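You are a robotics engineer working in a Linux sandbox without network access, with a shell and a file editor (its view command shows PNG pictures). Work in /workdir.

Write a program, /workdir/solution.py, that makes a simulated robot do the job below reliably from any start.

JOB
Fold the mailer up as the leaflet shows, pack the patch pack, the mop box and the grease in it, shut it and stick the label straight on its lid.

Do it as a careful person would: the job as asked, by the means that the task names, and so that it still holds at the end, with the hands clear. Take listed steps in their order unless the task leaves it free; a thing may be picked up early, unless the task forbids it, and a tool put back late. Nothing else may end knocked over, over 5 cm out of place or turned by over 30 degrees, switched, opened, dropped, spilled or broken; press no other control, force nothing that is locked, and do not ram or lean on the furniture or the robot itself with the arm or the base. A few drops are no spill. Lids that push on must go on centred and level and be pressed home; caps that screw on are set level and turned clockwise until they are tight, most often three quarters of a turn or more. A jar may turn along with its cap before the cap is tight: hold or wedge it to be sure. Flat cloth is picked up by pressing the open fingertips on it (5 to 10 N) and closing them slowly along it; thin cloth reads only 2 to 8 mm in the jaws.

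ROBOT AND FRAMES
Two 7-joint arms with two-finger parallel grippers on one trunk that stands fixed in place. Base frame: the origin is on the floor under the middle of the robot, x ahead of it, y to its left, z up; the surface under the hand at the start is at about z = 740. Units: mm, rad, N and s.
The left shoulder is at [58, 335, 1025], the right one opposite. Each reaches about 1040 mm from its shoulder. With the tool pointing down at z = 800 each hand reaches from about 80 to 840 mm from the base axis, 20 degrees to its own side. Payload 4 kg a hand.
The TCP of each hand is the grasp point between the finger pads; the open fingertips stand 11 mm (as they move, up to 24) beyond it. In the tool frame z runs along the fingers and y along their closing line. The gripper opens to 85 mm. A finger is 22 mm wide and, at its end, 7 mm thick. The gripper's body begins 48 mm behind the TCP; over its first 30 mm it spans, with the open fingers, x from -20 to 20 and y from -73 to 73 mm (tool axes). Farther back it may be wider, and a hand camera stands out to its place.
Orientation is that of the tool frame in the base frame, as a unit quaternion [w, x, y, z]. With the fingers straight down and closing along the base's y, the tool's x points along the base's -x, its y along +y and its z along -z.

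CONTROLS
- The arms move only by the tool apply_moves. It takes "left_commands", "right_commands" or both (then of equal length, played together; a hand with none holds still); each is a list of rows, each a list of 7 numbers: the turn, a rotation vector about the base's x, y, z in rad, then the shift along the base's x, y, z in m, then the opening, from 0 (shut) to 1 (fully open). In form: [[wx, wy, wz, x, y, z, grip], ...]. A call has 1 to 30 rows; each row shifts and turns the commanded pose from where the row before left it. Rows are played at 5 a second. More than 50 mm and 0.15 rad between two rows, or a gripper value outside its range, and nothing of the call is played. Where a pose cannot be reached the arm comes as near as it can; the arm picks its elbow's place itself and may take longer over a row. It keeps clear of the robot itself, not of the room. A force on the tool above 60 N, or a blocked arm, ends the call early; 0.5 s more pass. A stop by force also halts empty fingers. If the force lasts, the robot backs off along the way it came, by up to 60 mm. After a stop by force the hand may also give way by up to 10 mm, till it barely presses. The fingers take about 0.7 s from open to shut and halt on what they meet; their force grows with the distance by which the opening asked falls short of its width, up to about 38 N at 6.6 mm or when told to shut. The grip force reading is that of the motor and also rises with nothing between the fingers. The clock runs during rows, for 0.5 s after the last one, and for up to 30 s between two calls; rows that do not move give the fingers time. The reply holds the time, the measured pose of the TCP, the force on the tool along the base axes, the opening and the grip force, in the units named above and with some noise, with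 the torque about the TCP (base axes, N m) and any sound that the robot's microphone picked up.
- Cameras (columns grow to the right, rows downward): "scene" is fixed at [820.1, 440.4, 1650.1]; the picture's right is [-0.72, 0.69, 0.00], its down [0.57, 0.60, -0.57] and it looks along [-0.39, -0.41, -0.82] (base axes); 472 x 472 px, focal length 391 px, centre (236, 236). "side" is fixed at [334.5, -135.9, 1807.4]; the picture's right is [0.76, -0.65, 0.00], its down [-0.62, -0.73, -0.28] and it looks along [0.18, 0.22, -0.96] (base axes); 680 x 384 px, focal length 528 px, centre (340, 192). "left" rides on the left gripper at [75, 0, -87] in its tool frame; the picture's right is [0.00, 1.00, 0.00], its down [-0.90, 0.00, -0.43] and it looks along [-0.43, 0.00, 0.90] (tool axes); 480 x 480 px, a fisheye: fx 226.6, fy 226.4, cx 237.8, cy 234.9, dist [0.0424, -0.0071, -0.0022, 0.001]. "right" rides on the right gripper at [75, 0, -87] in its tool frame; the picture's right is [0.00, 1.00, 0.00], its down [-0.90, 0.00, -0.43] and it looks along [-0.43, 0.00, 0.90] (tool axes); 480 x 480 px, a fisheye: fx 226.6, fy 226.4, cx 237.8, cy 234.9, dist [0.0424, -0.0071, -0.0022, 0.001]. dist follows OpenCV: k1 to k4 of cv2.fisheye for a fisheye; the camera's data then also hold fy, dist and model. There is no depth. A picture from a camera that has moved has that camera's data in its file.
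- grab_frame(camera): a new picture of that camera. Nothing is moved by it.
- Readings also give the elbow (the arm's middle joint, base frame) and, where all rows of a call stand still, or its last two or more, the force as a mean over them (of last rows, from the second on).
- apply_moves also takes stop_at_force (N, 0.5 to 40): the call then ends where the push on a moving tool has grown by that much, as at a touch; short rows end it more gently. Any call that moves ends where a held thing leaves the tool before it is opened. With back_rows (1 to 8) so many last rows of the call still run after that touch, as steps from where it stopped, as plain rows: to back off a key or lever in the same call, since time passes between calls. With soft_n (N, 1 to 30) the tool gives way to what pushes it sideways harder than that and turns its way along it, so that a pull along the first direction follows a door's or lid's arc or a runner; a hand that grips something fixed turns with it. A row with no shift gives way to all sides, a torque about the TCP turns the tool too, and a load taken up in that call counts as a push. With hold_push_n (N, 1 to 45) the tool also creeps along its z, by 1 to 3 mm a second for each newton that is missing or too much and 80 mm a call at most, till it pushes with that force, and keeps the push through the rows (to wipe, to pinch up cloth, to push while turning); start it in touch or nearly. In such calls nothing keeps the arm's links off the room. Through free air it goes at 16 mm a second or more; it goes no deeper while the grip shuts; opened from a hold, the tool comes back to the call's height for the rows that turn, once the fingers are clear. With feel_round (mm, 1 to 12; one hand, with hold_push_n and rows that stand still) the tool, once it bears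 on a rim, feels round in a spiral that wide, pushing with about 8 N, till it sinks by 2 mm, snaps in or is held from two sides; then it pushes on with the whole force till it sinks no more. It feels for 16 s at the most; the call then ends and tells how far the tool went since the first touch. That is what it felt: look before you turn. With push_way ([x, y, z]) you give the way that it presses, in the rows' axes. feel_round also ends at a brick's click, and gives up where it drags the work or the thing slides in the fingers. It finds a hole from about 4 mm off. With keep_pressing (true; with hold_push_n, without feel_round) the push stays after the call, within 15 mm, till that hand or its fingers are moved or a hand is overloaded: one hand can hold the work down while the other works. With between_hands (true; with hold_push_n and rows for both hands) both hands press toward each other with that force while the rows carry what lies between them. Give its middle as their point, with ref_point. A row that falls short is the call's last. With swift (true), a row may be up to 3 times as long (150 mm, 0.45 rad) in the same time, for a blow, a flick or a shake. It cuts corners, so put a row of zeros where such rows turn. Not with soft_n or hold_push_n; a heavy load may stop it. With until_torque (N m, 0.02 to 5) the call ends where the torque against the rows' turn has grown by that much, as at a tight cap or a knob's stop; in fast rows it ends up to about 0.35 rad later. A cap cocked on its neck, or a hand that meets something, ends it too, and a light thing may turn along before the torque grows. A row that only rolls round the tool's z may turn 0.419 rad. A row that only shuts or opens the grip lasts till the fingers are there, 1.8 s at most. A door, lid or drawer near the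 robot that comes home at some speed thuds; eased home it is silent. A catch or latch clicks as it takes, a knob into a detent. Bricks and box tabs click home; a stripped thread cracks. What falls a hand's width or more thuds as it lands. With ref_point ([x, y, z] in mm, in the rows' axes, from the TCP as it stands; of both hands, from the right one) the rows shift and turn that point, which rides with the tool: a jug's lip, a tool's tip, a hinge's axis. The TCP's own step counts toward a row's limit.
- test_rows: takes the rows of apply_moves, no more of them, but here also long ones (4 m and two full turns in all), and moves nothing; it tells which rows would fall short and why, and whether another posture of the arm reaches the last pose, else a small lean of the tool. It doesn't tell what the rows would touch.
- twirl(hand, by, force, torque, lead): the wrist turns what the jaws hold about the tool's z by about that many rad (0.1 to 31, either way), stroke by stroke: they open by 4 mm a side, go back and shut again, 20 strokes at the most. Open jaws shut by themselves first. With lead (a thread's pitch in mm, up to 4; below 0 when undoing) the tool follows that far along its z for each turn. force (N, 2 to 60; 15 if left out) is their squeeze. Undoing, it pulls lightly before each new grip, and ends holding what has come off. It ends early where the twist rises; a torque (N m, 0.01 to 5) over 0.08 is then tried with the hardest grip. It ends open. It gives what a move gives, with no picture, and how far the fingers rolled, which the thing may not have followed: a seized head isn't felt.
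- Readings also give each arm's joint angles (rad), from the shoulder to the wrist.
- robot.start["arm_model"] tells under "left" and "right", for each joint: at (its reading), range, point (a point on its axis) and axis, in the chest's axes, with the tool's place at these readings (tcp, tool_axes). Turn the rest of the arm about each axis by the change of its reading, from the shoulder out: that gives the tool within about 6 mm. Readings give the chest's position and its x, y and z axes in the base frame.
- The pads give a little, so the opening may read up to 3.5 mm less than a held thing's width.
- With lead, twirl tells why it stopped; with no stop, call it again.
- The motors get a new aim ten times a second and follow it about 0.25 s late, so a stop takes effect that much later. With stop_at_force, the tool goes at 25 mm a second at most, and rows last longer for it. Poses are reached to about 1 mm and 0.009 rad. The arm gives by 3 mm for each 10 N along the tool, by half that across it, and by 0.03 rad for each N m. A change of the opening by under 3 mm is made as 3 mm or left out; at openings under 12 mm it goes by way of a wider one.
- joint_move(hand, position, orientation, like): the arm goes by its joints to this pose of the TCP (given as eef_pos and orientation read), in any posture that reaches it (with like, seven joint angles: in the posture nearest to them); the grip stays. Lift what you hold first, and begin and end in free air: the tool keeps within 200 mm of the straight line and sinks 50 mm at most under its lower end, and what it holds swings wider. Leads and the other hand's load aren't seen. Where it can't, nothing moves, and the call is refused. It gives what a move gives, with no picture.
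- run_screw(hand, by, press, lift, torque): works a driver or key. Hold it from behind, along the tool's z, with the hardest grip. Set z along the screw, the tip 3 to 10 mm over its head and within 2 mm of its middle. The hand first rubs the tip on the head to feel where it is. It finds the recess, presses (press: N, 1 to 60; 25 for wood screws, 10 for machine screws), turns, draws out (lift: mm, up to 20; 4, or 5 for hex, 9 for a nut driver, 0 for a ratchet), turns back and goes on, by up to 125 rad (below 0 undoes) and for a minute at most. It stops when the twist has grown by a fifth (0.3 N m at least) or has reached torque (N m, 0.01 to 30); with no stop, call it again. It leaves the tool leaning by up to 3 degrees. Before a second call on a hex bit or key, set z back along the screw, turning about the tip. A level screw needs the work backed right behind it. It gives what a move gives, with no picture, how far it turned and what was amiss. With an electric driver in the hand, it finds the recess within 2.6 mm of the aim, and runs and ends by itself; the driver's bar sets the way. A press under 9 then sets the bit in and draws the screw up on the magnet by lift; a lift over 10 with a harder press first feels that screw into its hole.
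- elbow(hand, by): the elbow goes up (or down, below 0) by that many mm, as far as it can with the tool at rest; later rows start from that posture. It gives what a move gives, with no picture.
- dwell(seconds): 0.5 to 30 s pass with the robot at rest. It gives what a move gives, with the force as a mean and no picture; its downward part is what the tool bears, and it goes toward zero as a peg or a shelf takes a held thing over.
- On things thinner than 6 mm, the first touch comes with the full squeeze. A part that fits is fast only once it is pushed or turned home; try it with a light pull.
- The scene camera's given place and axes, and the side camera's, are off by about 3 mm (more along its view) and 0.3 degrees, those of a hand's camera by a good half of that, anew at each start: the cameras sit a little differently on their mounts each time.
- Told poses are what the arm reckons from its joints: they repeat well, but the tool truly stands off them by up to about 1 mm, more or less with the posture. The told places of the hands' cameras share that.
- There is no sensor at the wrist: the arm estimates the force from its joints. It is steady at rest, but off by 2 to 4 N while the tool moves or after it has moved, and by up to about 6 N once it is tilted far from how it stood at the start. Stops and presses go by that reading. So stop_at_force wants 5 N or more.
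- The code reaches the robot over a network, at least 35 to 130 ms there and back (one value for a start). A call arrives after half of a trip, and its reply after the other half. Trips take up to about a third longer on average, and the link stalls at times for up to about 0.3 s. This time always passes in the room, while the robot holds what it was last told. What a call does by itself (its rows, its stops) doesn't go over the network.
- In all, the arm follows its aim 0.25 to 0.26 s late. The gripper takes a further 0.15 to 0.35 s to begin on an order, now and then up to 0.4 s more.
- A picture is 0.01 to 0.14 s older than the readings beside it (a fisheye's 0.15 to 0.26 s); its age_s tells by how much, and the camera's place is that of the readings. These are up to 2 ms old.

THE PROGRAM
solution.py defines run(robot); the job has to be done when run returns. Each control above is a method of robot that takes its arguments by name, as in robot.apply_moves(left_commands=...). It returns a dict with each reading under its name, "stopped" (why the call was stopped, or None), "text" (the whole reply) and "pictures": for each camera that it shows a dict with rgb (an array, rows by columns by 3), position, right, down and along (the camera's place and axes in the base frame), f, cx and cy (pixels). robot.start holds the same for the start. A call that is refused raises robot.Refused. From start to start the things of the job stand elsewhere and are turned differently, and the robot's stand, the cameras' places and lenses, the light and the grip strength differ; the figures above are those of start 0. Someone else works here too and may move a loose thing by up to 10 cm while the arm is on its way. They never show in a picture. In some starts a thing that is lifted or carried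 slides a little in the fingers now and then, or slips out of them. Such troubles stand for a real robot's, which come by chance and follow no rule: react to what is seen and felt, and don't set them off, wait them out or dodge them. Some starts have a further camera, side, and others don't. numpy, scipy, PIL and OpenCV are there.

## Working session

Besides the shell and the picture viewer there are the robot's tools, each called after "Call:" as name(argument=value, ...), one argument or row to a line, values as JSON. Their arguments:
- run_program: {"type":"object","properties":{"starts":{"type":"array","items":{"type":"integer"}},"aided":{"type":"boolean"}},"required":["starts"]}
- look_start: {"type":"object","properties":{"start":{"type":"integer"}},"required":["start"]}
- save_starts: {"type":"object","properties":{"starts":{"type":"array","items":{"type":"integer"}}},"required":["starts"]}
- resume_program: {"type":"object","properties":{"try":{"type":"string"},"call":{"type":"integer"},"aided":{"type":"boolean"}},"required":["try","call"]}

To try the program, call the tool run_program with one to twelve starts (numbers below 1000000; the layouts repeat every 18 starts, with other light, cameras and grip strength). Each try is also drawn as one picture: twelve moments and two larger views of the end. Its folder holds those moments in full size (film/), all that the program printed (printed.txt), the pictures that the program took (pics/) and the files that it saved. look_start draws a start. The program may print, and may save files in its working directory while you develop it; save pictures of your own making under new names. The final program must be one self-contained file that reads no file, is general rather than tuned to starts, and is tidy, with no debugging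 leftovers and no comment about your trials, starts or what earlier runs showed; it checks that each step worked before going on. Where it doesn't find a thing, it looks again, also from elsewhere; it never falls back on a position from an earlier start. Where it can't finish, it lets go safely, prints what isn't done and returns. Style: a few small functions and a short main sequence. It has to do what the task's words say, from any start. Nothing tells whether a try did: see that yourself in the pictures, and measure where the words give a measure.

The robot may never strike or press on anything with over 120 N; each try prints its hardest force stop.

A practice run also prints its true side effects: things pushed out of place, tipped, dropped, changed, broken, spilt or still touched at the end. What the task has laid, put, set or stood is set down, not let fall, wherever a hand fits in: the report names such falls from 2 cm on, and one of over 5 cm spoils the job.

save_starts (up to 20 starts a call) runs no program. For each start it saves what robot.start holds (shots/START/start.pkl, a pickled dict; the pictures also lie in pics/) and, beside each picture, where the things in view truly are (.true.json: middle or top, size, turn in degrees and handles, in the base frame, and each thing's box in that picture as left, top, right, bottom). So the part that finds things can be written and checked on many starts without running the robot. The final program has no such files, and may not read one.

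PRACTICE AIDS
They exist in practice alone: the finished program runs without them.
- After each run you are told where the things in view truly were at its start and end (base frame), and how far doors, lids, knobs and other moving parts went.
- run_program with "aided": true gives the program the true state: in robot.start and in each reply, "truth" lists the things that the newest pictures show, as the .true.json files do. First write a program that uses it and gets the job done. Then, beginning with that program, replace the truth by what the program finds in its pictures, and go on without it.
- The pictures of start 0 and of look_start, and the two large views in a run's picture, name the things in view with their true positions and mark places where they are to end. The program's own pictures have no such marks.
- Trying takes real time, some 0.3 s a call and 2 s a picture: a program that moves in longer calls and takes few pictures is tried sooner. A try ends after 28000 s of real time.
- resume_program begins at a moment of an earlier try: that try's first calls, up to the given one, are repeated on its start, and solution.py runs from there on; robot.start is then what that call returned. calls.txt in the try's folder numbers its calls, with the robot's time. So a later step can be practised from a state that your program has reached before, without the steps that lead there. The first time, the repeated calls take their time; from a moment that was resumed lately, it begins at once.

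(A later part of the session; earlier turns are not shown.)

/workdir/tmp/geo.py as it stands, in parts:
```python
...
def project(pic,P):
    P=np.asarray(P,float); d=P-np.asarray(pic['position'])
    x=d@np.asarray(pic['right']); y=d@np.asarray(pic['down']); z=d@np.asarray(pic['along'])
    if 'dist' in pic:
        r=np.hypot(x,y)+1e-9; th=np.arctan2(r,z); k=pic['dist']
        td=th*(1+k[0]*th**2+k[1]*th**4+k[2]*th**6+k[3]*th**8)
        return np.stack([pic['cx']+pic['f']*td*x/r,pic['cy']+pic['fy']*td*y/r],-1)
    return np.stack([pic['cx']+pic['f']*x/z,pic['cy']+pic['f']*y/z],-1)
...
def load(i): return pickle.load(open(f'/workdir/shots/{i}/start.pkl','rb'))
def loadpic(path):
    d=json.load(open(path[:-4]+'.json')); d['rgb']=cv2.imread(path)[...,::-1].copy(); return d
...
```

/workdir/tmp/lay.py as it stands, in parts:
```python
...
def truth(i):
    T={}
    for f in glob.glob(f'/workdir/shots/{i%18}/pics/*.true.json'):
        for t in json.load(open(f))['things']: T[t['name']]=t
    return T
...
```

View /workdir/tmp/a.png

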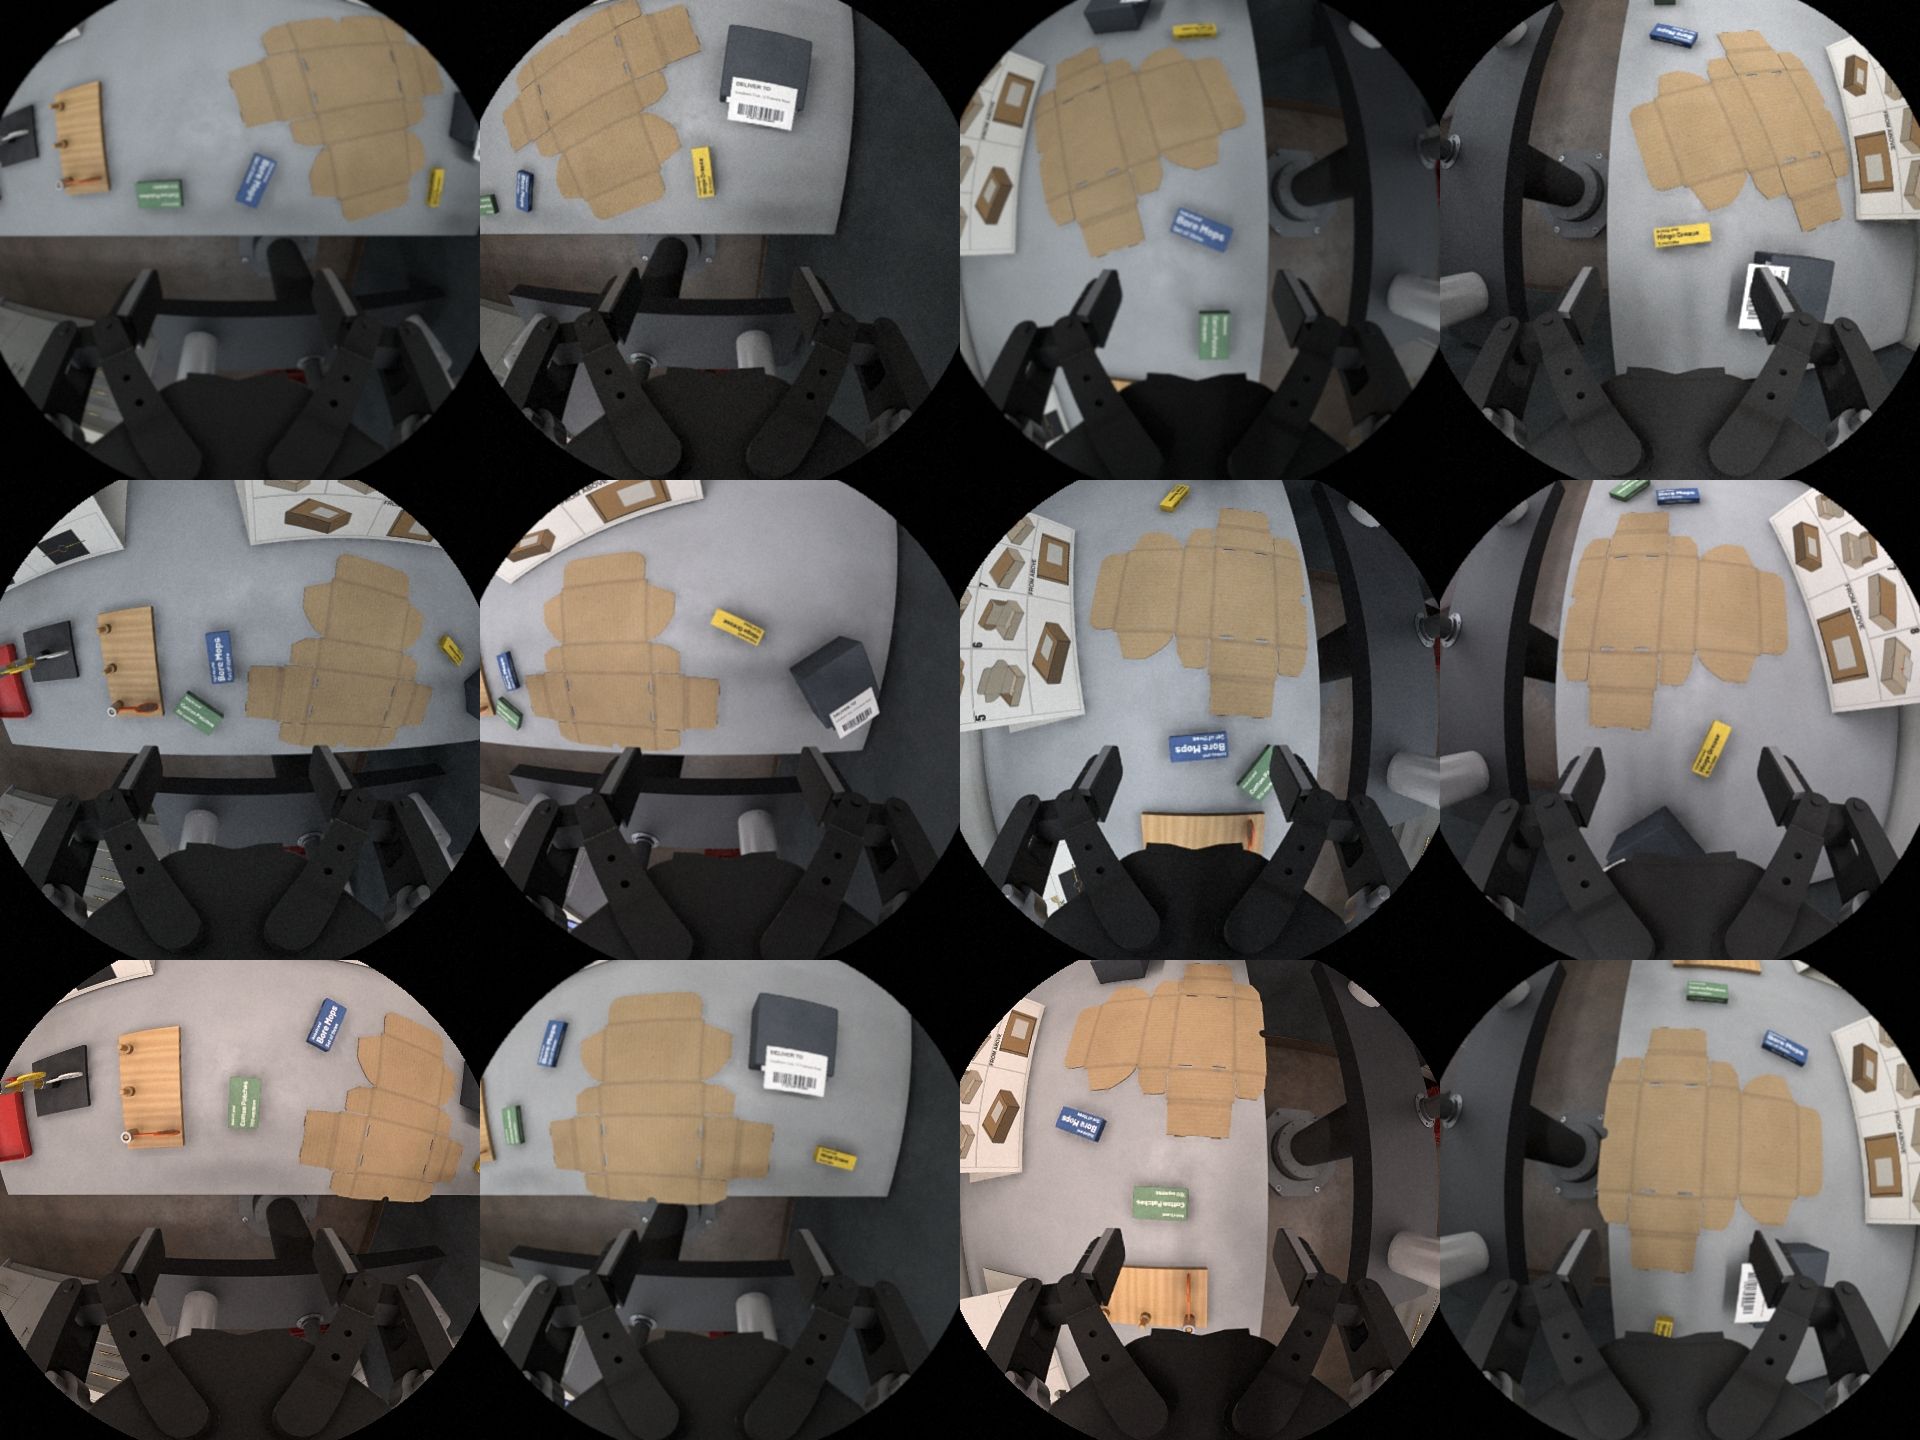

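```bash
cd /workdir && cat tmp/chk.py; cat tmp/c7.py | head -30; python3 - <<'E'
import pickle
m=pickle.load(open('/workdir/shots/5/start.pkl','rb'))['arm_model']['left']; print(m['range'])
E
for r in 023 026 028 031; do echo $r; grep -h "^\[" runs/${r}_start7/printed.txt | cut -c1-150 | head -40; done
```

```text
import sys; sys.path.insert(0,'/workdir/tmp'); sys.path.insert(0,'/workdir/src')
import numpy as np, cv2
from hand import *
G={}; exec(open('/workdir/solution.py').read(),G); globals().update({k:v for k,v in G.items() if not k.startswith('__')})
def both(h): return h+[(-u,v) for u,v in h[::-1]]
P={'base':(None,None,None,both([(98.3,-56.5),(98.3,56.5)])),
 'F':('base',(0,-56.5),-X,both([(95,-56.5),(95,-114)])),'B':('base',(0,56.5),X,both([(95,56.5),(95,114.6)])),
 'lid':('B',(0,114.6),X,both([(87,114.6),(87,224.3)])),'tuck':('lid',(0,224.3),X,both([(82,224.3),(81,262),(77,271),(67,276.5)]))}
for c,s in (('l',-1),('r',1)):
    m=lambda pts:[(s*u,v) for u,v in pts]
    P[c+'FE']=('F',(s*95,0),-s*Y,m([(95,-59),(147.5,-59),(147.5,-97),(124,-110),(95,-112.5)]))
    P[c+'BE']=('B',(s*95,0),-s*Y,m([(95,59),(147.5,59),(147.5,97),(124,110),(95,112.5)]))
    P[c+'O']=('base',(s*98.3,0),-s*Y,m([(98.3,-58.5),(156.4,-58.5),(156.4,58.5),(98.3,58.5)]))
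    P[c+'T']=(c+'O',(s*156.4,0),-s*Y,m([(156.4,-55),(163.1,-55),(163.1,55),(156.4,55)]))
    P[c+'I']=(c+'T',(s*163.1,0),-s*Y,m([(163.1,-54),(220.3,-51),(220.3,51),(163.1,54)]))
    P[c+'W']=('lid',(s*87,0),-s*Y,m([(87,118),(100,122),(115,134),(128,150),(136,167),(136,201),(87,217)]))
def samples(poly):
    p=np.array(poly,np.float32); e=[a+(b-a)*t for a,b in zip(p,np.roll(p,-1,0)) for t in np.linspace(0,1,int(np.linalg.norm(b-a)/2)+2)]
    g=[(u,v) for u in np.arange(p[:,0].min(),p[:,0].max(),3) for v in np.arange(p[:,1].min(),p[:,1].max(),3) if cv2.pointPolygonTest(p,(float(u),float(v)),False)>0]
    q=np.array(e+g); return np.c_[q,np.full(len(q),1.4)]
PTS={n:samples(p[3]) for n,p in P.items()}
def placed(ang):
    T={'base':(np.eye(3),np.zeros(3))}
    for n,(par,pt,ax,_) in P.items():
        if par: R,t=T[par]; r=turn(ax,ang.get(n,0)); c=np.array([*pt,1.4]); T[n]=(R@r,t+R@(c-r@c))
    return T
def clear(pose,ang,frame=None,limit=6,extra={}):
    out={}; T=placed(ang); pts={n:PTS[n]@T[n][0].T+T[n][1] for n in P}
    if frame is not None: pts={n:frame.point(p) for n,p in pts.items()}
    pts.update(extra)
    for n,p in pts.items():
        q=(p-pose.tcp)@pose.R
        for b,(c,r,h) in hand_boxes(pose.gap).items():
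            d=np.abs((q-c)@r)-h; d=np.linalg.norm(np.maximum(d,0),axis=1)+np.minimum(d.max(1),0); d=d.min()-1.4
            k=(n,b.rstrip('+-'))
            if d<limit and d<out.get(k,99): out[k]=d
    low=min((pose.tcp+corners(b)@pose.R.T)[:,2].min() for b in hand_boxes(pose.gap).values())
    return ' '.join(f'{a}:{b}={d:.0f}' for (a,b),d in sorted(out.items(),key=lambda x:x[1])[:6])+(f' LOW{low:.0f}' if low<4 else '')
O=Frame(0,0,0,0)
def handdist(a,b):
    from fake import boxdist
    return boxdist((a.tcp,a.R,a.gap),(b.tcp,b.R,b.gap))
from chk import *
base=dict(F=89,B=89,lFE=90,lBE=90,lO=90,lT=90,lI=90,rFE=90,rBE=90,rO=90,rT=90,rI=90,lW=90,rW=90)
for L in (8,14):
  for lid in (0,20,40,60,90):
    p=O.pose([104,0,61],lean(L,0,X),45); print(L,lid,clear(p,dict(base,lid=lid,tuck=66),limit=15))
[[-3.05433, 3.05433], [-2.19911, 2.19911], [-3.05433, 3.05433], [0.03491, 2.53073], [-3.05433, 3.05433], [-2.04204, 2.04204], [-3.05433, 3.05433]]
023
[9] rocked: M(0,31,48) 1 t55 | F=7 B=55 rO=1 |l (10,113,8) d(-0,5,-4) f(0,0,20) |r (49,-40,143) d(-1,-5,6) f(3,-10,9)
[10] let go: M(0,10,22) 1 t21 | F=1 B=20 rO=1 |l (10,113,8) d(0,5,-4) f(0,0,18) |r (50,-141,86) d(0,-1,0) f(1,-1,-0)
[17] propped: M(0,7,7) 1 t5 | F=16 B=20 lO=2 rO=1 |l (-0,45,10) d(-0,1,-2) f(-1,-8,28) |r (46,-98,6) d(0,-1,-1) f(1,-5,-5)
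[21] front over: M(1,3,1) 1 t0 | F=136 B=19 lFE=-4 rFE=-4 |l (1,40,8) d(1,3,-4) f(-1,-5,27) |r (44,-22,35) d(-1,0,4) f(2,-6,4)
[24] front done: M(2,6,20) 1 t19 | F=80 B=19 lFE=-1 rFE=-1 |l (-0,37,93) d(0,0,0) f(-1,-2,-2) |r (44,-86,166) d(-1,0,-0) f(1,-3,-2)
[35] back at 88: M(-1,-2,1) 0 t0 | F=80 B=80 lid=7 lW=22 rFE=-1 |l (-117,69,122) d(1,-0,1) f(-1,2,-1) |r (-1,-3,9) d(-1,2,-4) f(8,-6,29)
[37] back let go: M(-1,-2,1) 0 t0 | F=80 B=38 lFE=-1 lW=9 rFE=-1 |l (-180,168,48) d(0,-0,1) f(-0,0,-1) |r (-1,-3,9) d(-1,2,-4) f(8,-5,29)
[47] back at 138: M(0,-1,8) 0 t3 | lFE=-1 lW=34 rFE=-1 rBE=-1 rO=2 rT=1 rI=1 |l (-119,-24,92) d(-1,0,1) f(-2,1,0) |r (195,1,7) d(-0,1,-4) f(4,-4,30)
[49] back let go: M(0,-1,2) 0 t0 | lW=18 rFE=-1 rBE=-1 |l (-180,130,98) d(-0,-0,1) f(-1,-1,-2) |r (195,1,7) d(-0,1,-4) f(4,-4,30)
[56] walls: M(0,-1,2) 0 t0 | F=80 lid=1 lFE=-1 lW=18 |l (-142,-22,240) d(0,0,-0) f(1,-1,-2) |r (317,2,240) d(-0,0,0) f(1,-0,-2)
[61] gripped: M(-1,1,2) 0 t0 | F=87 B=67 lid=1 lFE=-1 lW=17 rFE=-1 |l (-45,-57,25) d(0,0,0) f(1,0,-2) |r (317,3,240) d(-0,0,0) f(3,1,-1)
[63] carried: M(0,0,2) 0 t0 | F=87 B=66 lid=1 lFE=-1 lW=17 rFE=-1 |l (-44,-58,25) d(1,0,-1) f(1,-2,-1) |r (230,-30,170) d(-0,0,0) f(1,-1,-2)
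[67] flap right -1 over: M(0,1,1) 0 t0 | F=87 B=66 lFE=-1 rFE=150 rBE=-1 |l (-44,-57,25) d(1,1,4) f(-1,-3,5) |r (68,-29,26) d(0,-0,-0) f(3,1,-2)
[69] flap right -1 rest: M(0,1,1) 0 t0 | F=87 B=66 lFE=-1 rFE=86 rBE=-1 |l (-44,-57,25) d(1,1,4) f(-1,-3,5) |r (175,-24,46) d(-0,-0,-0) f(2,1,-3)
[73] flap right 1 over: M(-46,-2,5) 7 t2 | F=90 B=111 lid=-2 lFE=-1 rFE=86 rBE=26 rO=-9 rT=7 |l (-59,-61,19) d(-14,-3,-2) f(-22,-11,3) |r (90,45,36) d
[75] flap right 1 rest: M(-25,0,6) 0 t3 | F=86 B=68 lFE=-1 lO=2 rFE=86 rBE=10 rO=-1 rT=1 rI=1 |l (-45,-58,21) d(0,-0,-0) f(-0,-3,-2) |r (177,27,46) d(
[86] gripped: M(1,-0,2) 0 t0 | F=87 B=65 lFE=-1 rFE=86 rBE=10 rT=1 rI=1 |l (-140,-56,240) d(0,0,-0) f(-1,-0,-2) |r (46,-58,25) d(1,0,-0) f(3,-0,-2)
[88] carried: M(1,-0,2) 0 t0 | F=87 B=64 lFE=-1 rFE=86 rBE=10 rT=1 rI=1 |l (-230,-30,170) d(-0,0,0) f(0,-0,-1) |r (46,-58,25) d(1,0,-1) f(1,0,-1)
[92] flap left -1 over: M(0,1,1) 0 t0 | F=87 B=64 lFE=148 lT=1 rFE=86 rT=1 |l (-68,-29,26) d(-0,-0,-0) f(-1,-0,-1) |r (45,-57,25) d(-0,0,4) f(3,-2,4)
[94] flap left -1 rest: M(0,1,1) 0 t0 | F=87 lFE=85 lT=1 rFE=86 rBE=10 rT=1 |l (-175,-24,47) d(-0,0,1) f(-1,-2,-1) |r (45,-57,25) d(-0,0,4) f(3,-2,4)
[98] flap left 1 over: M(11,-0,2) 0 t0 | F=87 B=68 lFE=84 lBE=127 lT=1 lW=17 rFE=85 |l (-68,31,26) d(-0,-0,-0) f(-0,-2,-1) |r (45,-58,21) d(0,-0,-0) f
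[100] flap left 1 rest: M(10,-0,2) 0 t0 | F=87 lFE=84 lBE=72 lT=1 lW=17 rFE=85 rT=1 |l (-176,27,46) d(-0,0,0) f(-1,-2,-2) |r (45,-58,21) d(-0,-0,-0) f
[105] tipped: M(11,-1,18) 0 t9 | F=87 B=59 lFE=84 lT=1 rFE=85 rBE=11 rO=7 rT=1 |l (-201,-91,11) d(-0,-1,-0) f(1,-2,-1) |r (49,-58,31) d(-0,-0,0) f(1,-
[108] level: M(10,1,2) -1 t0 | F=87 B=60 lFE=84 lO=11 lT=5 lI=4 rFE=85 rBE=11 rO=1 rT=1 |l (-201,-48,11) d(-0,-0,-0) f(2,-2,-2) |r (45,-57,21) d(-0,0,
[110] raised 55: M(12,2,2) -2 t0 | F=87 B=60 lFE=84 lO=37 lT=8 lI=7 rFE=85 rBE=11 rO=1 rT=1 |l (-168,-49,62) d(-0,-1,0) f(-2,-5,-1) |r (45,-57,21) d(0
[112] raised 90: M(12,2,2) -2 t0 | F=87 B=60 lFE=88 lBE=81 lO=74 lT=7 lI=6 rFE=85 rO=1 rT=1 |l (-111,-49,88) d(-0,-1,0) f(-2,-4,-0) |r (45,-57,21) d(0
[114] rolled 45: M(11,1,1) -1 t0 | F=87 B=60 lFE=90 lBE=92 lO=90 lT=18 lI=13 rFE=85 rO=1 rT=1 |l (-89,-38,83) d(-0,0,2) f(-2,-3,1) |r (45,-57,21) d(0,
[116] rolled 90: M(10,-0,1) -1 t0 | F=87 B=60 lFE=90 lBE=98 lO=90 lT=53 lI=36 rFE=85 rO=1 rT=1 |l (-78,-39,49) d(0,-1,2) f(-3,-2,3) |r (45,-58,21) d(0
[118] rolled 135: M(10,-0,1) 0 t0 | F=87 B=62 lFE=90 lBE=90 lO=90 lT=26 lI=102 rFE=85 rO=1 rT=1 |l (-76,-38,32) d(4,0,8) f(1,-3,13) |r (45,-58,21) d(-
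[120] rolled 165: M(8,-0,1) 0 t0 | F=87 B=62 lFE=90 lBE=90 lO=90 lT=24 lI=106 rFE=85 rO=1 rT=1 |l (-75,-38,39) d(15,0,18) f(13,-5,27) |r (43,-58,21) d
[122] rolled 180: M(6,-0,1) -1 t0 | F=87 B=62 lFE=90 lBE=90 lO=90 lT=24 lI=107 rFE=85 rO=1 rT=1 |l (-78,-37,40) d(18,1,20) f(16,-5,30) |r (41,-58,21) 
[125] squeezed: M(6,-0,1) -1 t0 | F=87 B=62 lFE=90 lBE=90 lO=90 lT=24 lI=107 rFE=85 rO=1 rT=1 |l (-78,-37,40) d(18,1,20) f(16,-5,30) |r (41,-58,21) d(
[128] side done: M(9,-0,2) 0 t0 | F=87 B=62 lFE=85 lBE=72 lO=50 lT=27 lI=62 rFE=85 rT=1 |l (-95,-38,89) d(0,-0,-0) f(1,-2,-1) |r (44,-58,21) d(0,-0,-0
[140] tipped: M(-2,0,16) 0 t8 | F=87 B=62 lFE=85 lBE=72 lO=48 lT=27 lI=61 rT=1 rI=1 |l (-49,-58,32) d(-0,-0,1) f(0,-1,1) |r (201,-90,11) d(-0,-0,-0) f
[143] level: M(-2,2,2) 1 t0 | F=87 lFE=85 lBE=72 lO=48 lT=27 lI=61 rFE=85 rO=7 rT=8 rI=7 |l (-45,-57,24) d(0,1,5) f(-1,-2,8) |r (200,-49,11) d(-1,-1,-
[145] raised 55: M(-2,3,1) 1 t0 | F=87 lFE=85 lBE=72 lO=48 lT=27 lI=61 rFE=85 rO=34 rT=20 rI=13 |l (-45,-56,24) d(-0,1,5) f(-1,-2,9) |r (167,-48,63) d
[147] raised 90: M(-2,3,1) 1 t0 | F=87 lFE=85 lBE=72 lO=48 lT=27 lI=61 rFE=88 rO=76 rT=16 rI=8 |l (-45,-56,24) d(-0,1,5) f(-1,-1,7) |r (111,-49,88) d(
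[149] rolled 45: M(-2,3,1) 1 t0 | F=86 lFE=85 lO=48 lT=27 lI=61 rFE=90 rBE=95 rO=90 rT=28 rI=14 |l (-45,-56,25) d(-0,1,5) f(-1,-2,8) |r (89,-39,82) d(
[151] rolled 90: M(-2,3,1) 1 t0 | F=86 lFE=85 lO=48 lT=27 lI=61 rFE=100 rBE=97 rO=91 rT=26 rI=63 |l (-45,-56,25) d(-0,1,5) f(-1,-1,7) |r (76,-38,53) d
[153] rolled 135: M(-2,4,1) 1 t0 | F=86 lFE=85 lO=48 lT=27 lI=61 rFE=88 rBE=84 rO=81 rT=14 rI=87 |l (-45,-55,24) d(-0,3,4) f(0,1,6) |r (74,-36,46) d(-
026
[37] back at 84: M(0,-2,1) 0 t0 | F=80 B=77 lid=7 lFE=-1 lW=11 |l (-116,79,121) d(0,-0,1) f(-1,3,-1) |r (-31,-1,8) d(-1,3,-4) f(9,-5,28)
[39] back let go: M(0,-2,1) 0 t0 | F=80 B=36 lid=1 lFE=-1 lW=1 rFE=-1 |l (-175,159,63) d(1,-1,0) f(-1,-2,-4) |r (-31,-1,8) d(-1,3,-4) f(9,-5,28)
[50] back at 156: M(-1,-1,1) 0 t0 | F=80 B=147 lid=1 lBE=-25 lW=10 rBE=-25 |l (-39,17,35) d(1,2,5) f(1,4,7) |r (195,2,4) d(-0,2,-4) f(4,-7,30)
[52] back let go: M(-1,-1,2) 0 t0 | lBE=-11 lW=10 rFE=-1 rBE=-11 |l (-176,87,119) d(-0,-1,1) f(1,-0,-0) |r (195,2,4) d(-0,2,-4) f(4,-7,30)
[59] walls: M(-1,-1,2) 0 t0 | lid=1 lFE=-1 lBE=-11 lW=10 |l (-143,-23,240) d(0,-0,-0) f(0,-0,-2) |r (316,1,240) d(-0,-0,0) f(0,-0,-3)
[68] flap right 1 over: M(0,1,1) 0 t0 | F=87 B=77 lid=1 lFE=-1 rFE=-1 rBE=150 |l (-18,-58,25) d(-0,-0,5) f(-3,-4,9) |r (65,35,30) d(1,-1,-0) f(2,-2,-3
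[70] flap right 1 rest: M(0,1,1) 0 t0 | F=87 B=77 lFE=-1 rFE=-1 rBE=85 |l (-18,-58,25) d(-0,0,5) f(-3,-4,9) |r (182,26,49) d(-1,0,-1) f(2,-0,-4)
[73] flap right -1 over: M(-1,2,2) 0 t0 | F=87 B=77 lFE=-1 rFE=153 rBE=85 |l (-18,-57,25) d(0,1,5) f(-2,-4,8) |r (68,-30,36) d(1,-0,0) f(2,0,-5)
[75] flap right -1 rest: M(-1,2,1) 0 t0 | F=87 B=77 lFE=-1 rFE=88 rBE=85 |l (-18,-57,25) d(-0,1,5) f(-3,-4,8) |r (182,-23,56) d(0,-0,0) f(3,0,-2)
[90] flap left 1 over: M(-1,1,1) 0 t0 | F=87 B=76 lFE=-1 lBE=151 lW=10 rFE=88 rBE=85 |l (-64,36,30) d(0,-1,-0) f(0,-2,-0) |r (16,-57,24) d(-2,1,4) f(3
[92] flap left 1 rest: M(-1,1,1) 0 t0 | F=87 lFE=-1 lBE=86 lW=10 rFE=88 rBE=85 |l (-182,26,49) d(1,0,-1) f(-1,0,-1) |r (16,-57,24) d(-2,1,4) f(3,-2,6)
[95] flap left -1 over: M(-1,1,1) 0 t0 | F=87 B=76 lFE=152 lBE=86 rFE=88 rBE=85 |l (-67,-30,36) d(-0,-0,0) f(-1,-0,-1) |r (16,-56,24) d(-2,1,4) f(2,-0
[97] flap left -1 rest: M(-1,1,1) 0 t0 | F=87 B=76 lFE=88 lBE=86 rFE=88 rBE=85 |l (-182,-23,56) d(-0,-0,-0) f(-1,-1,-4) |r (16,-56,24) d(-2,1,4) f(4,-
[100] nudged: M(-1,1,2) 0 t0 | F=87 B=92 lid=2 lFE=88 lBE=86 lW=13 rFE=88 rBE=85 |l (-116,50,122) d(-0,-1,0) f(-1,1,-1) |r (16,-56,24) d(-2,1,4) f(2,-
[102] nudge done: M(-1,1,1) 0 t0 | F=87 B=87 lid=2 lFE=88 lBE=86 rFE=88 rBE=85 |l (-230,-30,170) d(0,0,-0) f(-1,-2,-3) |r (16,-56,24) d(-2,1,4) f(2,-0
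[105] tipped: M(3,-0,17) 0 t9 | F=87 B=84 lFE=88 rFE=88 rBE=85 rO=9 |l (-168,-86,13) d(1,-1,0) f(-1,-2,-2) |r (23,-58,36) d(0,-0,-0) f(2,0,-2)
[108] level: M(1,2,1) -1 t0 | F=87 B=84 lFE=88 lBE=86 lO=22 lT=2 rFE=88 rBE=85 rO=1 |l (-168,-50,11) d(0,-2,-1) f(-0,-3,-3) |r (17,-55,24) d(-1,2,5) f
[110] raised 60: M(1,3,1) -1 t0 | F=87 B=84 lFE=88 lBE=86 lO=55 lT=2 rFE=88 rBE=85 rO=1 |l (-144,-50,43) d(0,-2,-0) f(-1,-2,-4) |r (17,-55,24) d(-1,3,
[112] raised 90: M(1,3,1) -1 t0 | F=87 B=84 lFE=89 lBE=89 lO=86 lT=2 lI=1 rFE=88 rBE=85 rO=1 |l (-109,-49,66) d(0,-1,-0) f(-1,-4,1) |r (17,-55,24) d(-
[114] rolled 45: M(2,5,1) -1 t0 | F=86 lFE=90 lBE=90 lO=90 lT=30 lI=13 lW=10 rFE=88 rBE=85 rO=1 |l (-89,-37,81) d(0,-1,0) f(-3,-2,1) |r (18,-54,24) d(
[116] rolled 90: M(2,4,1) -1 t0 | F=86 lFE=90 lBE=90 lO=90 lT=77 lI=10 lW=10 rFE=88 rBE=85 rO=1 |l (-78,-36,47) d(-0,-0,0) f(-2,-1,3) |r (18,-54,24) d
[118] rolled 120: M(1,4,2) -1 t0 | F=86 B=84 lFE=90 lBE=90 lO=90 lT=89 lI=27 rFE=88 rBE=85 rO=1 |l (-77,-36,26) d(1,-0,0) f(-0,-0,2) |r (18,-54,24) d(
[120] rolled 150: M(0,3,1) 0 t0 | F=86 B=84 lFE=90 lBE=90 lO=90 lT=91 lI=59 rFE=88 rBE=85 rO=1 |l (-86,-37,23) d(-0,-1,-2) f(0,-4,-1) |r (17,-55,24) d
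[123] rolled 165: M(0,3,2) 0 t0 | F=86 B=84 lFE=89 lBE=89 lO=89 lT=92 lI=70 rFE=88 rBE=85 rO=1 |l (-91,-36,25) d(-0,-0,-0) f(0,-0,-2) |r (17,-55,24) d
[125] rolled 180: M(-2,3,2) 0 t0 | F=86 B=84 lFE=89 lBE=89 lO=89 lT=88 lI=77 rFE=88 rBE=85 rO=1 |l (-93,-36,26) d(2,-0,0) f(5,-1,-0) |r (15,-55,24) d(
[128] squeezed: M(-2,3,2) 0 t0 | F=86 B=84 lFE=89 lBE=89 lO=89 lT=87 lI=78 rFE=88 rBE=85 rO=1 |l (-93,-36,26) d(2,-0,0) f(5,-1,-0) |r (15,-55,24) d(-2
[130] side done: M(0,3,2) 0 t0 | F=86 lFE=88 lBE=86 lO=51 lT=52 lI=43 lW=10 rFE=88 rBE=85 rO=1 |l (-97,-36,95) d(-2,-0,-0) f(-1,-1,-2) |r (17,-55,24) 
[142] tipped: M(-1,1,17) 0 t9 | F=87 lFE=87 lBE=86 lO=44 lT=52 lI=43 rFE=88 |l (-22,-58,37) d(1,0,0) f(1,-3,0) |r (169,-85,12) d(1,0,-1) f(1,-3,-2)
[145] level: M(-2,3,1) 1 t0 | F=87 lFE=87 lBE=86 lO=44 lT=52 lI=43 rFE=88 rO=21 rT=2 |l (-18,-55,24) d(-0,2,5) f(0,-2,7) |r (169,-49,11) d(0,-1,-1) f(
[147] raised 60: M(-2,4,1) 2 t0 | F=87 lFE=87 lBE=86 lO=44 lT=52 lI=43 rFE=88 rO=50 rT=2 rI=1 |l (-18,-55,24) d(-0,3,5) f(0,-1,7) |r (144,-49,43) d(0,
[149] raised 90: M(-2,4,1) 2 t0 | F=87 lFE=87 lBE=86 lO=44 lI=43 rFE=89 rBE=88 rO=85 rT=2 |l (-18,-55,24) d(-0,3,5) f(0,-1,7) |r (108,-48,67) d(-1,-0,
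[151] rolled 45: M(-3,5,1) 2 t0 | F=86 lFE=87 lBE=86 lO=44 lI=43 rFE=91 rBE=90 rO=90 rT=28 rI=13 |l (-19,-54,24) d(-1,3,5) f(0,0,6) |r (88,-37,82) d(-
[153] rolled 90: M(-2,5,1) 1 t0 | F=86 lFE=87 lBE=86 lO=44 lI=43 rFE=91 rBE=91 rO=90 rT=58 rI=32 |l (-19,-54,24) d(-1,3,5) f(0,1,6) |r (78,-36,48) d(-
[155] rolled 120: M(-2,5,1) 1 t0 | F=86 lFE=87 lBE=86 lO=44 lI=43 rFE=90 rBE=92 rO=90 rT=76 rI=41 |l (-19,-54,24) d(-1,3,5) f(0,0,6) |r (77,-36,27) d(
[157] rolled 150: M(-2,4,1) 1 t0 | F=86 lFE=87 lBE=86 lO=44 lI=43 rFE=89 rBE=89 rO=88 rT=85 rI=62 |l (-18,-55,24) d(-0,2,5) f(-0,-0,7) |r (84,-37,25) 
[159] rolled 165: M(-1,3,1) 1 t0 | F=86 lFE=87 lBE=86 lO=44 lI=43 rFE=89 rBE=89 rO=89 rT=86 rI=77 |l (-18,-55,24) d(0,2,5) f(1,0,6) |r (89,-37,25) d(-
[161] rolled 180: M(0,3,2) 0 t0 | F=86 lFE=87 lBE=86 lO=44 lI=43 rFE=89 rBE=89 rO=89 rT=76 rI=94 |l (-17,-56,24) d(1,2,5) f(1,-1,7) |r (93,-36,27) d(-
[164] squeezed: M(0,3,2) 0 t0 | F=86 lFE=87 lBE=86 lO=44 lI=43 rFE=90 rBE=90 rO=90 rT=71 rI=109 |l (-17,-56,24) d(1,2,5) f(1,-1,7) |r (95,-36,27) d(-0
[166] side done: M(0,3,2) 0 t0 | F=86 lFE=87 lBE=86 lO=44 lI=43 rFE=90 rO=90 rT=72 rI=107 |l (-17,-56,24) d(1,2,5) f(1,-1,7) |r (95,-36,96) d(-1,-0,0)
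028
[111] squeezed: M(1,5,1) -1 t0 | F=86 lFE=90 lBE=90 lO=90 lT=71 lI=109 lW=10 rFE=88 rBE=85 rO=1 |l (-95,-11,14) d(1,-1,2) f(2,-3,5) |r (17,-54,27) d(-
[114] pressed: M(0,4,1) -1 t0 | F=86 lid=1 lFE=90 lBE=90 lO=90 lT=94 lI=86 lW=10 rFE=88 rBE=85 |l (-91,4,63) d(2,-0,-8) f(-0,-13,33) |r (17,-54,27) d(
[134] squeezed: M(0,5,1) 1 t0 | F=87 lFE=90 lO=90 lT=93 lI=86 rFE=90 rBE=90 rO=90 rT=73 rI=107 |l (-18,-54,24) d(0,3,5) f(2,-1,8) |r (95,-12,15) d(-1,
[137] pressed: M(0,4,1) 1 t0 | F=87 lFE=90 lT=93 lI=86 rFE=90 rBE=90 rO=90 rT=94 rI=86 |l (-18,-54,24) d(0,3,5) f(2,-0,7) |r (91,3,64) d(-2,-1,-7) f(5
[150] gripped: M(1,-0,1) 0 t0 | B=89 lFE=90 lBE=90 lO=90 lT=93 lI=86 lW=10 |l (-238,165,9) d(-0,-0,1) f(0,-3,-1) |r (294,-90,240) d(-1,0,-0) f(1,2,-2)
[155] set down: M(204,4,1) 34 t0 | F=89 B=90 lid=1 lFE=90 lBE=90 lO=90 lT=93 lI=86 lW=10 |l (-28,-13,11) d(-1,-0,0) f(2,-0,0) |r (293,-90,240) d(-1,0,
[161] put: M(215,7,1) 35 t0 | F=89 B=90 lid=1 lFE=90 lBE=90 lO=90 lT=93 lI=86 lW=10 |l (-10,-13,122) d(-0,-0,0) f(1,-1,-3) |r (293,-90,239) d(-1,0,-1)
[167] gripped: M(215,7,1) 35 t0 | F=89 lid=1 lT=93 lW=10 rFE=90 rT=93 |l (-304,-21,16) d(-3,2,8) f(-1,0,13) |r (293,-90,240) d(-1,-0,-0) f(2,1,-2)
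[172] set down: M(44,29,1) -19 t0 | F=89 B=91 lid=6 tuck=-1 lFE=90 lBE=90 lO=90 lT=93 lI=87 lW=49 |l (-47,14,120) d(0,0,0) f(-0,-1,-0) |r (8,-124,239)
[178] put: M(44,29,1) -19 t0 | F=89 lid=6 tuck=-1 lFE=90 lBE=90 lO=90 lT=93 lI=87 lW=49 |l (-47,14,230) d(-1,-0,-0) f(-0,1,-2) |r (9,-124,240) d(0,0,0
[184] gripped: M(44,29,1) -19 t0 | F=89 B=91 lFE=90 lO=90 lT=93 lI=87 rO=90 rT=93 rI=87 |l (-368,139,239) d(0,-0,-1) f(-0,-2,1) |r (-13,-120,8) d(0,0,
[189] set down: M(0,0,1) 0 t0 | F=89 B=91 lFE=90 lT=93 lI=87 rFE=90 rBE=90 rO=90 rT=93 rI=87 |l (-425,-30,239) d(0,-0,-1) f(-0,-2,1) |r (5,-13,12) d(0
[193] put: M(0,0,1) 0 t0 | F=89 B=91 lid=5 tuck=-1 lT=93 lW=48 rFE=90 rT=93 rI=87 |l (-425,-30,239) d(0,-0,-1) f(-0,-3,0) |r (6,-13,152) d(1,-0,1) f(-
[202] tuck gripped: M(2,1,4) -1 t1 | F=88 B=89 lid=-2 lW=48 rFE=90 rBE=90 rO=90 rT=92 rI=87 |l (-55,67,203) d(1,0,-0) f(-1,-2,-4) |r (18,-57,28) d(0,1
[205] tuck over: M(4,3,2) -1 t0 | F=87 lid=-6 tuck=122 lT=92 lW=-7 rFE=90 rBE=90 rO=90 rT=92 rI=87 |l (-57,52,156) d(-1,0,2) f(-4,-5,2) |r (19,-55,26)
[207] tuck rest: M(1,-0,3) 0 t1 | F=88 B=89 lFE=90 lI=87 lW=10 rFE=90 rBE=90 rO=90 rT=92 rI=87 |l (-135,38,188) d(0,0,0) f(-1,-2,-0) |r (18,-58,26) d(
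[212] flap left 1 over: M(2,2,2) -1 t1 | F=88 lid=-4 tuck=64 lO=90 lT=92 lI=87 lW=160 rO=90 rT=92 rI=87 |l (-52,41,112) d(-0,-0,1) f(1,-3,-2) |r (17,-
[214] flap left 1 rest: M(1,2,3) -1 t1 | F=88 B=89 lFE=90 lT=92 lI=87 lW=93 rBE=90 rO=90 rT=92 rI=87 |l (-174,26,131) d(1,0,0) f(-0,-2,-2) |r (17,-56,
[229] flap right 1 over: M(-1,3,2) 1 t1 | F=88 lid=-4 tuck=64 lFE=90 lO=90 lT=92 lI=87 rBE=90 rT=92 rW=158 |l (-18,-56,24) d(0,2,4) f(0,-0,6) |r (53,4
[231] flap right 1 rest: M(0,3,3) 1 t2 | F=88 B=89 lFE=90 lBE=90 lO=90 lT=92 lI=87 lW=93 rT=92 rW=91 |l (-17,-56,24) d(1,2,4) f(0,-1,8) |r (175,25,131
[243] lid 44: M(1,-4,1) -3 t0 | lid=32 tuck=58 lFE=90 lO=90 lT=92 lI=87 lW=93 rT=92 rI=87 rW=91 |l (-104,-8,58) d(0,2,-10) f(-1,-7,25) |r (50,-25,109)
[245] lid 54: M(1,-5,1) -3 t0 | lid=30 tuck=66 lFE=90 lO=90 lT=92 lI=87 lW=93 rT=92 rI=87 rW=91 |l (-104,-8,58) d(0,2,-10) f(-1,-7,25) |r (51,-12,108)
[247] lid 69: M(1,-5,1) -3 t0 | lid=43 tuck=54 lFE=90 lO=90 lT=92 lI=87 lW=93 rFE=90 rT=92 rW=91 |l (-103,-9,58) d(1,1,-10) f(-1,-6,24) |r (51,-27,96)
[249] opened: M(1,-5,1) -4 t0 | lid=50 tuck=38 lFE=90 lO=90 lT=92 lI=87 lW=93 rFE=90 rT=92 rW=91 |l (-103,-8,58) d(1,2,-10) f(-1,-6,24) |r (51,-46,100
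[251] lid 88: M(1,-5,1) -4 t0 | lid=57 tuck=35 lFE=90 lO=90 lT=92 lI=87 lW=93 rFE=90 rT=92 rW=91 |l (-103,-8,58) d(1,2,-10) f(-1,-5,24) |r (50,-49,92)
[253] lid pressed: M(1,-5,1) -4 t0 | lid=54 tuck=36 lFE=90 lO=90 lT=92 lI=87 lW=93 rFE=90 rT=92 rW=91 |l (-103,-8,58) d(1,2,-10) f(-1,-6,24) |r (50,-4
[255] lid free: M(3,-10,2) -7 t0 | lid=35 tuck=55 lFE=90 lO=90 lT=92 lI=87 lW=93 rFE=90 rT=92 rW=91 |l (-103,-8,58) d(1,2,-10) f(0,-4,24) |r (50,-58,1
[261] end: M(3,-15,1) -9 t0 | lid=30 tuck=55 lFE=90 lO=90 lT=92 lI=87 lW=92 rT=92 rW=91 |l (-164,-55,240) d(1,0,-0) f(-1,-2,-1) |r (295,-55,240) d(0,-
031
[153] tuck gripped: M(-1,0,3) 0 t2 | F=89 B=89 lid=-5 tuck=1 lFE=90 lI=87 lW=10 rO=90 rT=93 rI=86 |l (-57,65,202) d(-1,0,-1) f(1,-3,-1) |r (17,-58,25)
[156] tuck over: M(-1,0,2) 0 t0 | F=87 B=87 lid=-7 tuck=123 lBE=90 lT=93 lW=-12 rO=90 rT=93 rI=86 |l (-56,51,155) d(-0,1,2) f(1,-6,1) |r (17,-58,25) d
[158] tuck rest: M(-1,0,3) 0 t1 | F=89 B=89 lid=-1 lFE=90 lT=93 lI=87 lW=-2 rO=90 rT=93 rI=86 |l (-135,36,187) d(0,0,-1) f(-1,-1,-2) |r (18,-58,25) d(
[163] flap left 1 over: M(1,3,2) -1 t1 | F=88 lid=-4 tuck=67 lO=90 lT=92 lI=87 lW=161 rO=90 rT=93 rI=86 |l (-52,41,111) d(1,-1,-0) f(-2,-3,-1) |r (18,
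[165] flap left 1 rest: M(0,2,3) 0 t1 | F=89 B=89 lFE=90 lT=92 lI=87 lW=92 rBE=90 rO=90 rT=93 rI=87 |l (-175,26,131) d(0,0,0) f(0,0,-1) |r (18,-56,25)
[180] flap right 1 over: M(-1,3,2) 1 t1 | F=88 lid=-4 tuck=67 lO=90 lT=92 lI=87 rO=90 rT=93 rI=87 rW=158 |l (-17,-55,24) d(1,2,4) f(-1,-0,6) |r (53,41
[182] flap right 1 rest: M(-1,3,3) 1 t2 | F=89 B=89 lBE=90 lO=90 lT=92 lI=87 lW=92 rFE=90 rT=93 rW=91 |l (-17,-56,24) d(1,2,4) f(-1,-1,8) |r (175,26,1
[195] lid 10: M(0,0,2) 0 t0 | lid=6 tuck=70 lFE=90 lO=90 lT=92 lI=87 lW=92 rT=93 rI=87 rW=91 |l (-103,2,57) d(1,2,-8) f(0,-6,30) |r (50,4,134) d(0,0,0
[198] lid 24: M(0,0,2) 0 t0 | lid=19 tuck=70 lFE=90 lO=90 lT=92 lI=87 lW=92 rT=93 rI=87 rW=91 |l (-103,2,57) d(1,2,-8) f(0,-5,30) |r (50,-12,128) d(-0
[201] lid 38: M(0,0,1) 0 t0 | lid=33 tuck=70 lFE=90 lO=90 lT=92 lI=87 lW=92 rFE=90 rT=93 rW=91 |l (-103,2,57) d(1,2,-8) f(0,-5,30) |r (49,-27,110) d(-
[204] lid 52: M(0,0,1) -1 t0 | F=89 lid=48 tuck=70 lO=90 lT=92 lI=87 lW=92 rFE=90 rT=93 rW=91 |l (-103,2,57) d(1,2,-8) f(1,-5,30) |r (48,-38,90) d(-2,
[206] narrowed: M(1,-1,1) -1 t0 | lid=35 tuck=92 lO=90 lT=92 lI=87 lW=92 rFE=90 rT=93 rI=87 rW=91 |l (-103,2,57) d(1,2,-8) f(1,-5,29) |r (50,-15,107) 
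[208] lid 69: M(1,-1,1) -1 t0 | lid=47 tuck=79 lO=90 lT=92 lI=87 lW=92 rFE=90 rT=93 rI=87 rW=91 |l (-103,2,57) d(1,2,-8) f(1,-5,29) |r (50,-29,94) d(-
[210] opened: M(1,-1,1) -1 t0 | F=89 lid=66 tuck=56 lO=90 lT=92 lW=92 rFE=90 rT=93 rI=87 rW=91 |l (-103,2,57) d(1,2,-8) f(0,-5,29) |r (50,-54,90) d(0,
[212] lid 88: M(1,-1,1) -1 t0 | F=90 lid=85 tuck=56 lO=90 lT=92 lW=92 rFE=90 rT=93 rI=87 rW=91 |l (-103,2,57) d(1,2,-8) f(1,-5,30) |r (50,-60,69) d(-0
[214] lid pressed: M(1,-1,1) -1 t0 | F=91 lid=86 tuck=47 lO=90 lT=92 lW=92 rFE=90 rT=93 rI=87 rW=91 |l (-103,2,56) d(0,2,-9) f(1,-5,29) |r (49,-54,63)
[216] lid free: M(1,-1,2) -1 t0 | F=91 lid=56 tuck=56 lO=90 lT=92 lW=92 rFE=90 rT=93 rI=87 rW=91 |l (-103,2,57) d(0,2,-8) f(0,-5,29) |r (50,-61,109) d
[223] end: M(3,-5,1) -3 t0 | F=91 lid=49 tuck=56 lO=90 lT=92 lW=92 rO=90 rT=93 rW=91 |l (-165,-55,240) d(-0,-0,0) f(-0,-2,-2) |r (295,-56,240) d(0,-1,
```

```bash
cd /workdir && cat > tmp/col.py <<'E'
import sys; sys.path.insert(0,'tmp')
from geo import *; from lay import truth
import glob,colorsys
np.set_printoptions(precision=2,suppress=True,linewidth=200)
for d in sorted(glob.glob('runs/036*')):
    s=int(d.split('start')[1]); T=truth(s)
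    for n in('006_left','007_right'):
        p=loadpic(f'{d}/pics/{n}.png'); rgb=cv2.GaussianBlur(p['rgb'].astype(np.float32),(0,0),.8)
        hi,lo=rgb.max(2),rgb.min(2); g=(hi-lo<.22*hi)&(hi>.6*np.percentile(hi,90)); w=np.median(rgb[g],0)
        hsv=cv2.cvtColor(rgb/w,cv2.COLOR_RGB2HSV); out=[]
        for k in('mailer','patch pack','mop box','grease','label','label feeder'):
            if k not in T: continue
            t=T[k]; a=np.radians(t['yaw']); U,V=np.meshgrid(np.linspace(-.42,.42,15)*t['size'][0],np.linspace(-.4,.4,9)*t['size'][1])
            P=np.stack([t['centre'][0]+U*np.cos(a)-V*np.sin(a),t['centre'][1]+U*np.sin(a)+V*np.cos(a),U*0+t['foot_top_z'][1]],-1)
            uv=project(p,P).reshape(-1,2)
            if np.linalg.norm(uv-240,axis=1).max()>235: continue
            v=hsv[uv[:,1].astype(int),uv[:,0].astype(int)]; q=np.percentile(v,[25,75],axis=0)
            out.append(f"{k[:3]}{'F' if 'feeder' in k else ''} h{q[0,0]:.0f}-{q[1,0]:.0f} s{q[0,1]:.2f}-{q[1,1]:.2f} v{q[0,2]:.2f}-{q[1,2]:.2f}")
        print(s,n[4],w.round(),' | '.join(out))
E
python3 tmp/col.py
```

```text
19 l [157. 160. 155.] mai h34-35 s0.36-0.37 v0.93-0.99 | pat h110-118 s0.13-0.22 v0.83-1.00 | mop h219-220 s0.21-0.41 v0.90-1.14
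19 r [166. 160. 146.] mai h34-35 s0.36-0.37 v1.10-1.18 | pat h110-117 s0.14-0.18 v1.01-1.17 | gre h46-47 s0.57-0.61 v1.17-1.44 | lab h30-218 s0.01-0.02 v1.20-1.44 | labF h202-218 s0.02-0.10 v0.46-1.10
21 l [143. 148. 152.] pat h112-121 s0.15-0.20 v0.86-0.99 | mop h219-220 s0.21-0.40 v0.87-1.07 | gre h47-47 s0.65-0.69 v0.96-1.14
21 r [142. 144. 145.] mop h218-220 s0.22-0.37 v0.93-1.17 | gre h46-47 s0.56-0.60 v1.17-1.57 | lab h24-277 s0.01-0.02 v1.38-1.67 | labF h210-223 s0.03-0.12 v0.55-1.04
22 l [160. 157. 160.] mai h33-35 s0.35-0.36 v0.98-1.00 | pat h111-122 s0.14-0.20 v0.91-1.04 | mop h218-220 s0.22-0.42 v0.91-1.16 | gre h46-47 s0.61-0.67 v0.98-1.20
22 r [141. 145. 150.] mai h34-35 s0.35-0.36 v1.07-1.10 | gre h46-47 s0.56-0.61 v1.12-1.44 | lab h36-144 s0.01-0.03 v1.11-1.36 | labF h205-219 s0.03-0.13 v0.44-0.65
27 l [138. 143. 148.] mai h33-34 s0.36-0.37 v0.96-0.99 | pat h112-122 s0.15-0.21 v0.90-1.04 | mop h218-220 s0.20-0.42 v0.92-1.09 | gre h46-47 s0.64-0.69 v0.89-1.12
27 r [157. 156. 160.] mai h34-34 s0.35-0.36 v1.07-1.10 | pat h111-120 s0.14-0.18 v0.98-1.13 | mop h218-220 s0.21-0.30 v1.01-1.18 | gre h46-46 s0.57-0.62 v1.07-1.40 | lab h33-235 s0.01-0.03 v1.04-1.27 | labF h210-219 s0.03-0.13 v0.39-0.65
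31 l [151. 148. 153.] mai h33-34 s0.36-0.37 v0.98-1.06 | pat h109-120 s0.15-0.20 v0.88-1.06 | mop h218-221 s0.18-0.36 v0.97-1.23 | gre h45-46 s0.53-0.68 v0.73-0.89
31 r [175. 172. 178.] mai h34-34 s0.34-0.35 v1.13-1.21 | pat h114-122 s0.13-0.18 v1.01-1.17 | gre h46-47 s0.62-0.68 v0.85-1.21 | lab h70-92 s0.01-0.03 v1.16-1.47 | labF h124-218 s0.03-0.12 v0.50-1.05
32 l [178. 166. 161.] mai h33-34 s0.35-0.36 v0.99-1.04 | pat h110-118 s0.14-0.18 v0.94-1.04 | mop h218-220 s0.23-0.45 v0.92-1.19
32 r [148. 149. 148.] mai h33-34 s0.34-0.35 v1.18-1.23 | pat h113-119 s0.14-0.17 v1.05-1.19 | gre h46-47 s0.63-0.68 v0.99-1.29 | lab h11-318 s0.01-0.02 v1.29-1.63 | labF h217-224 s0.05-0.11 v0.57-0.77
```

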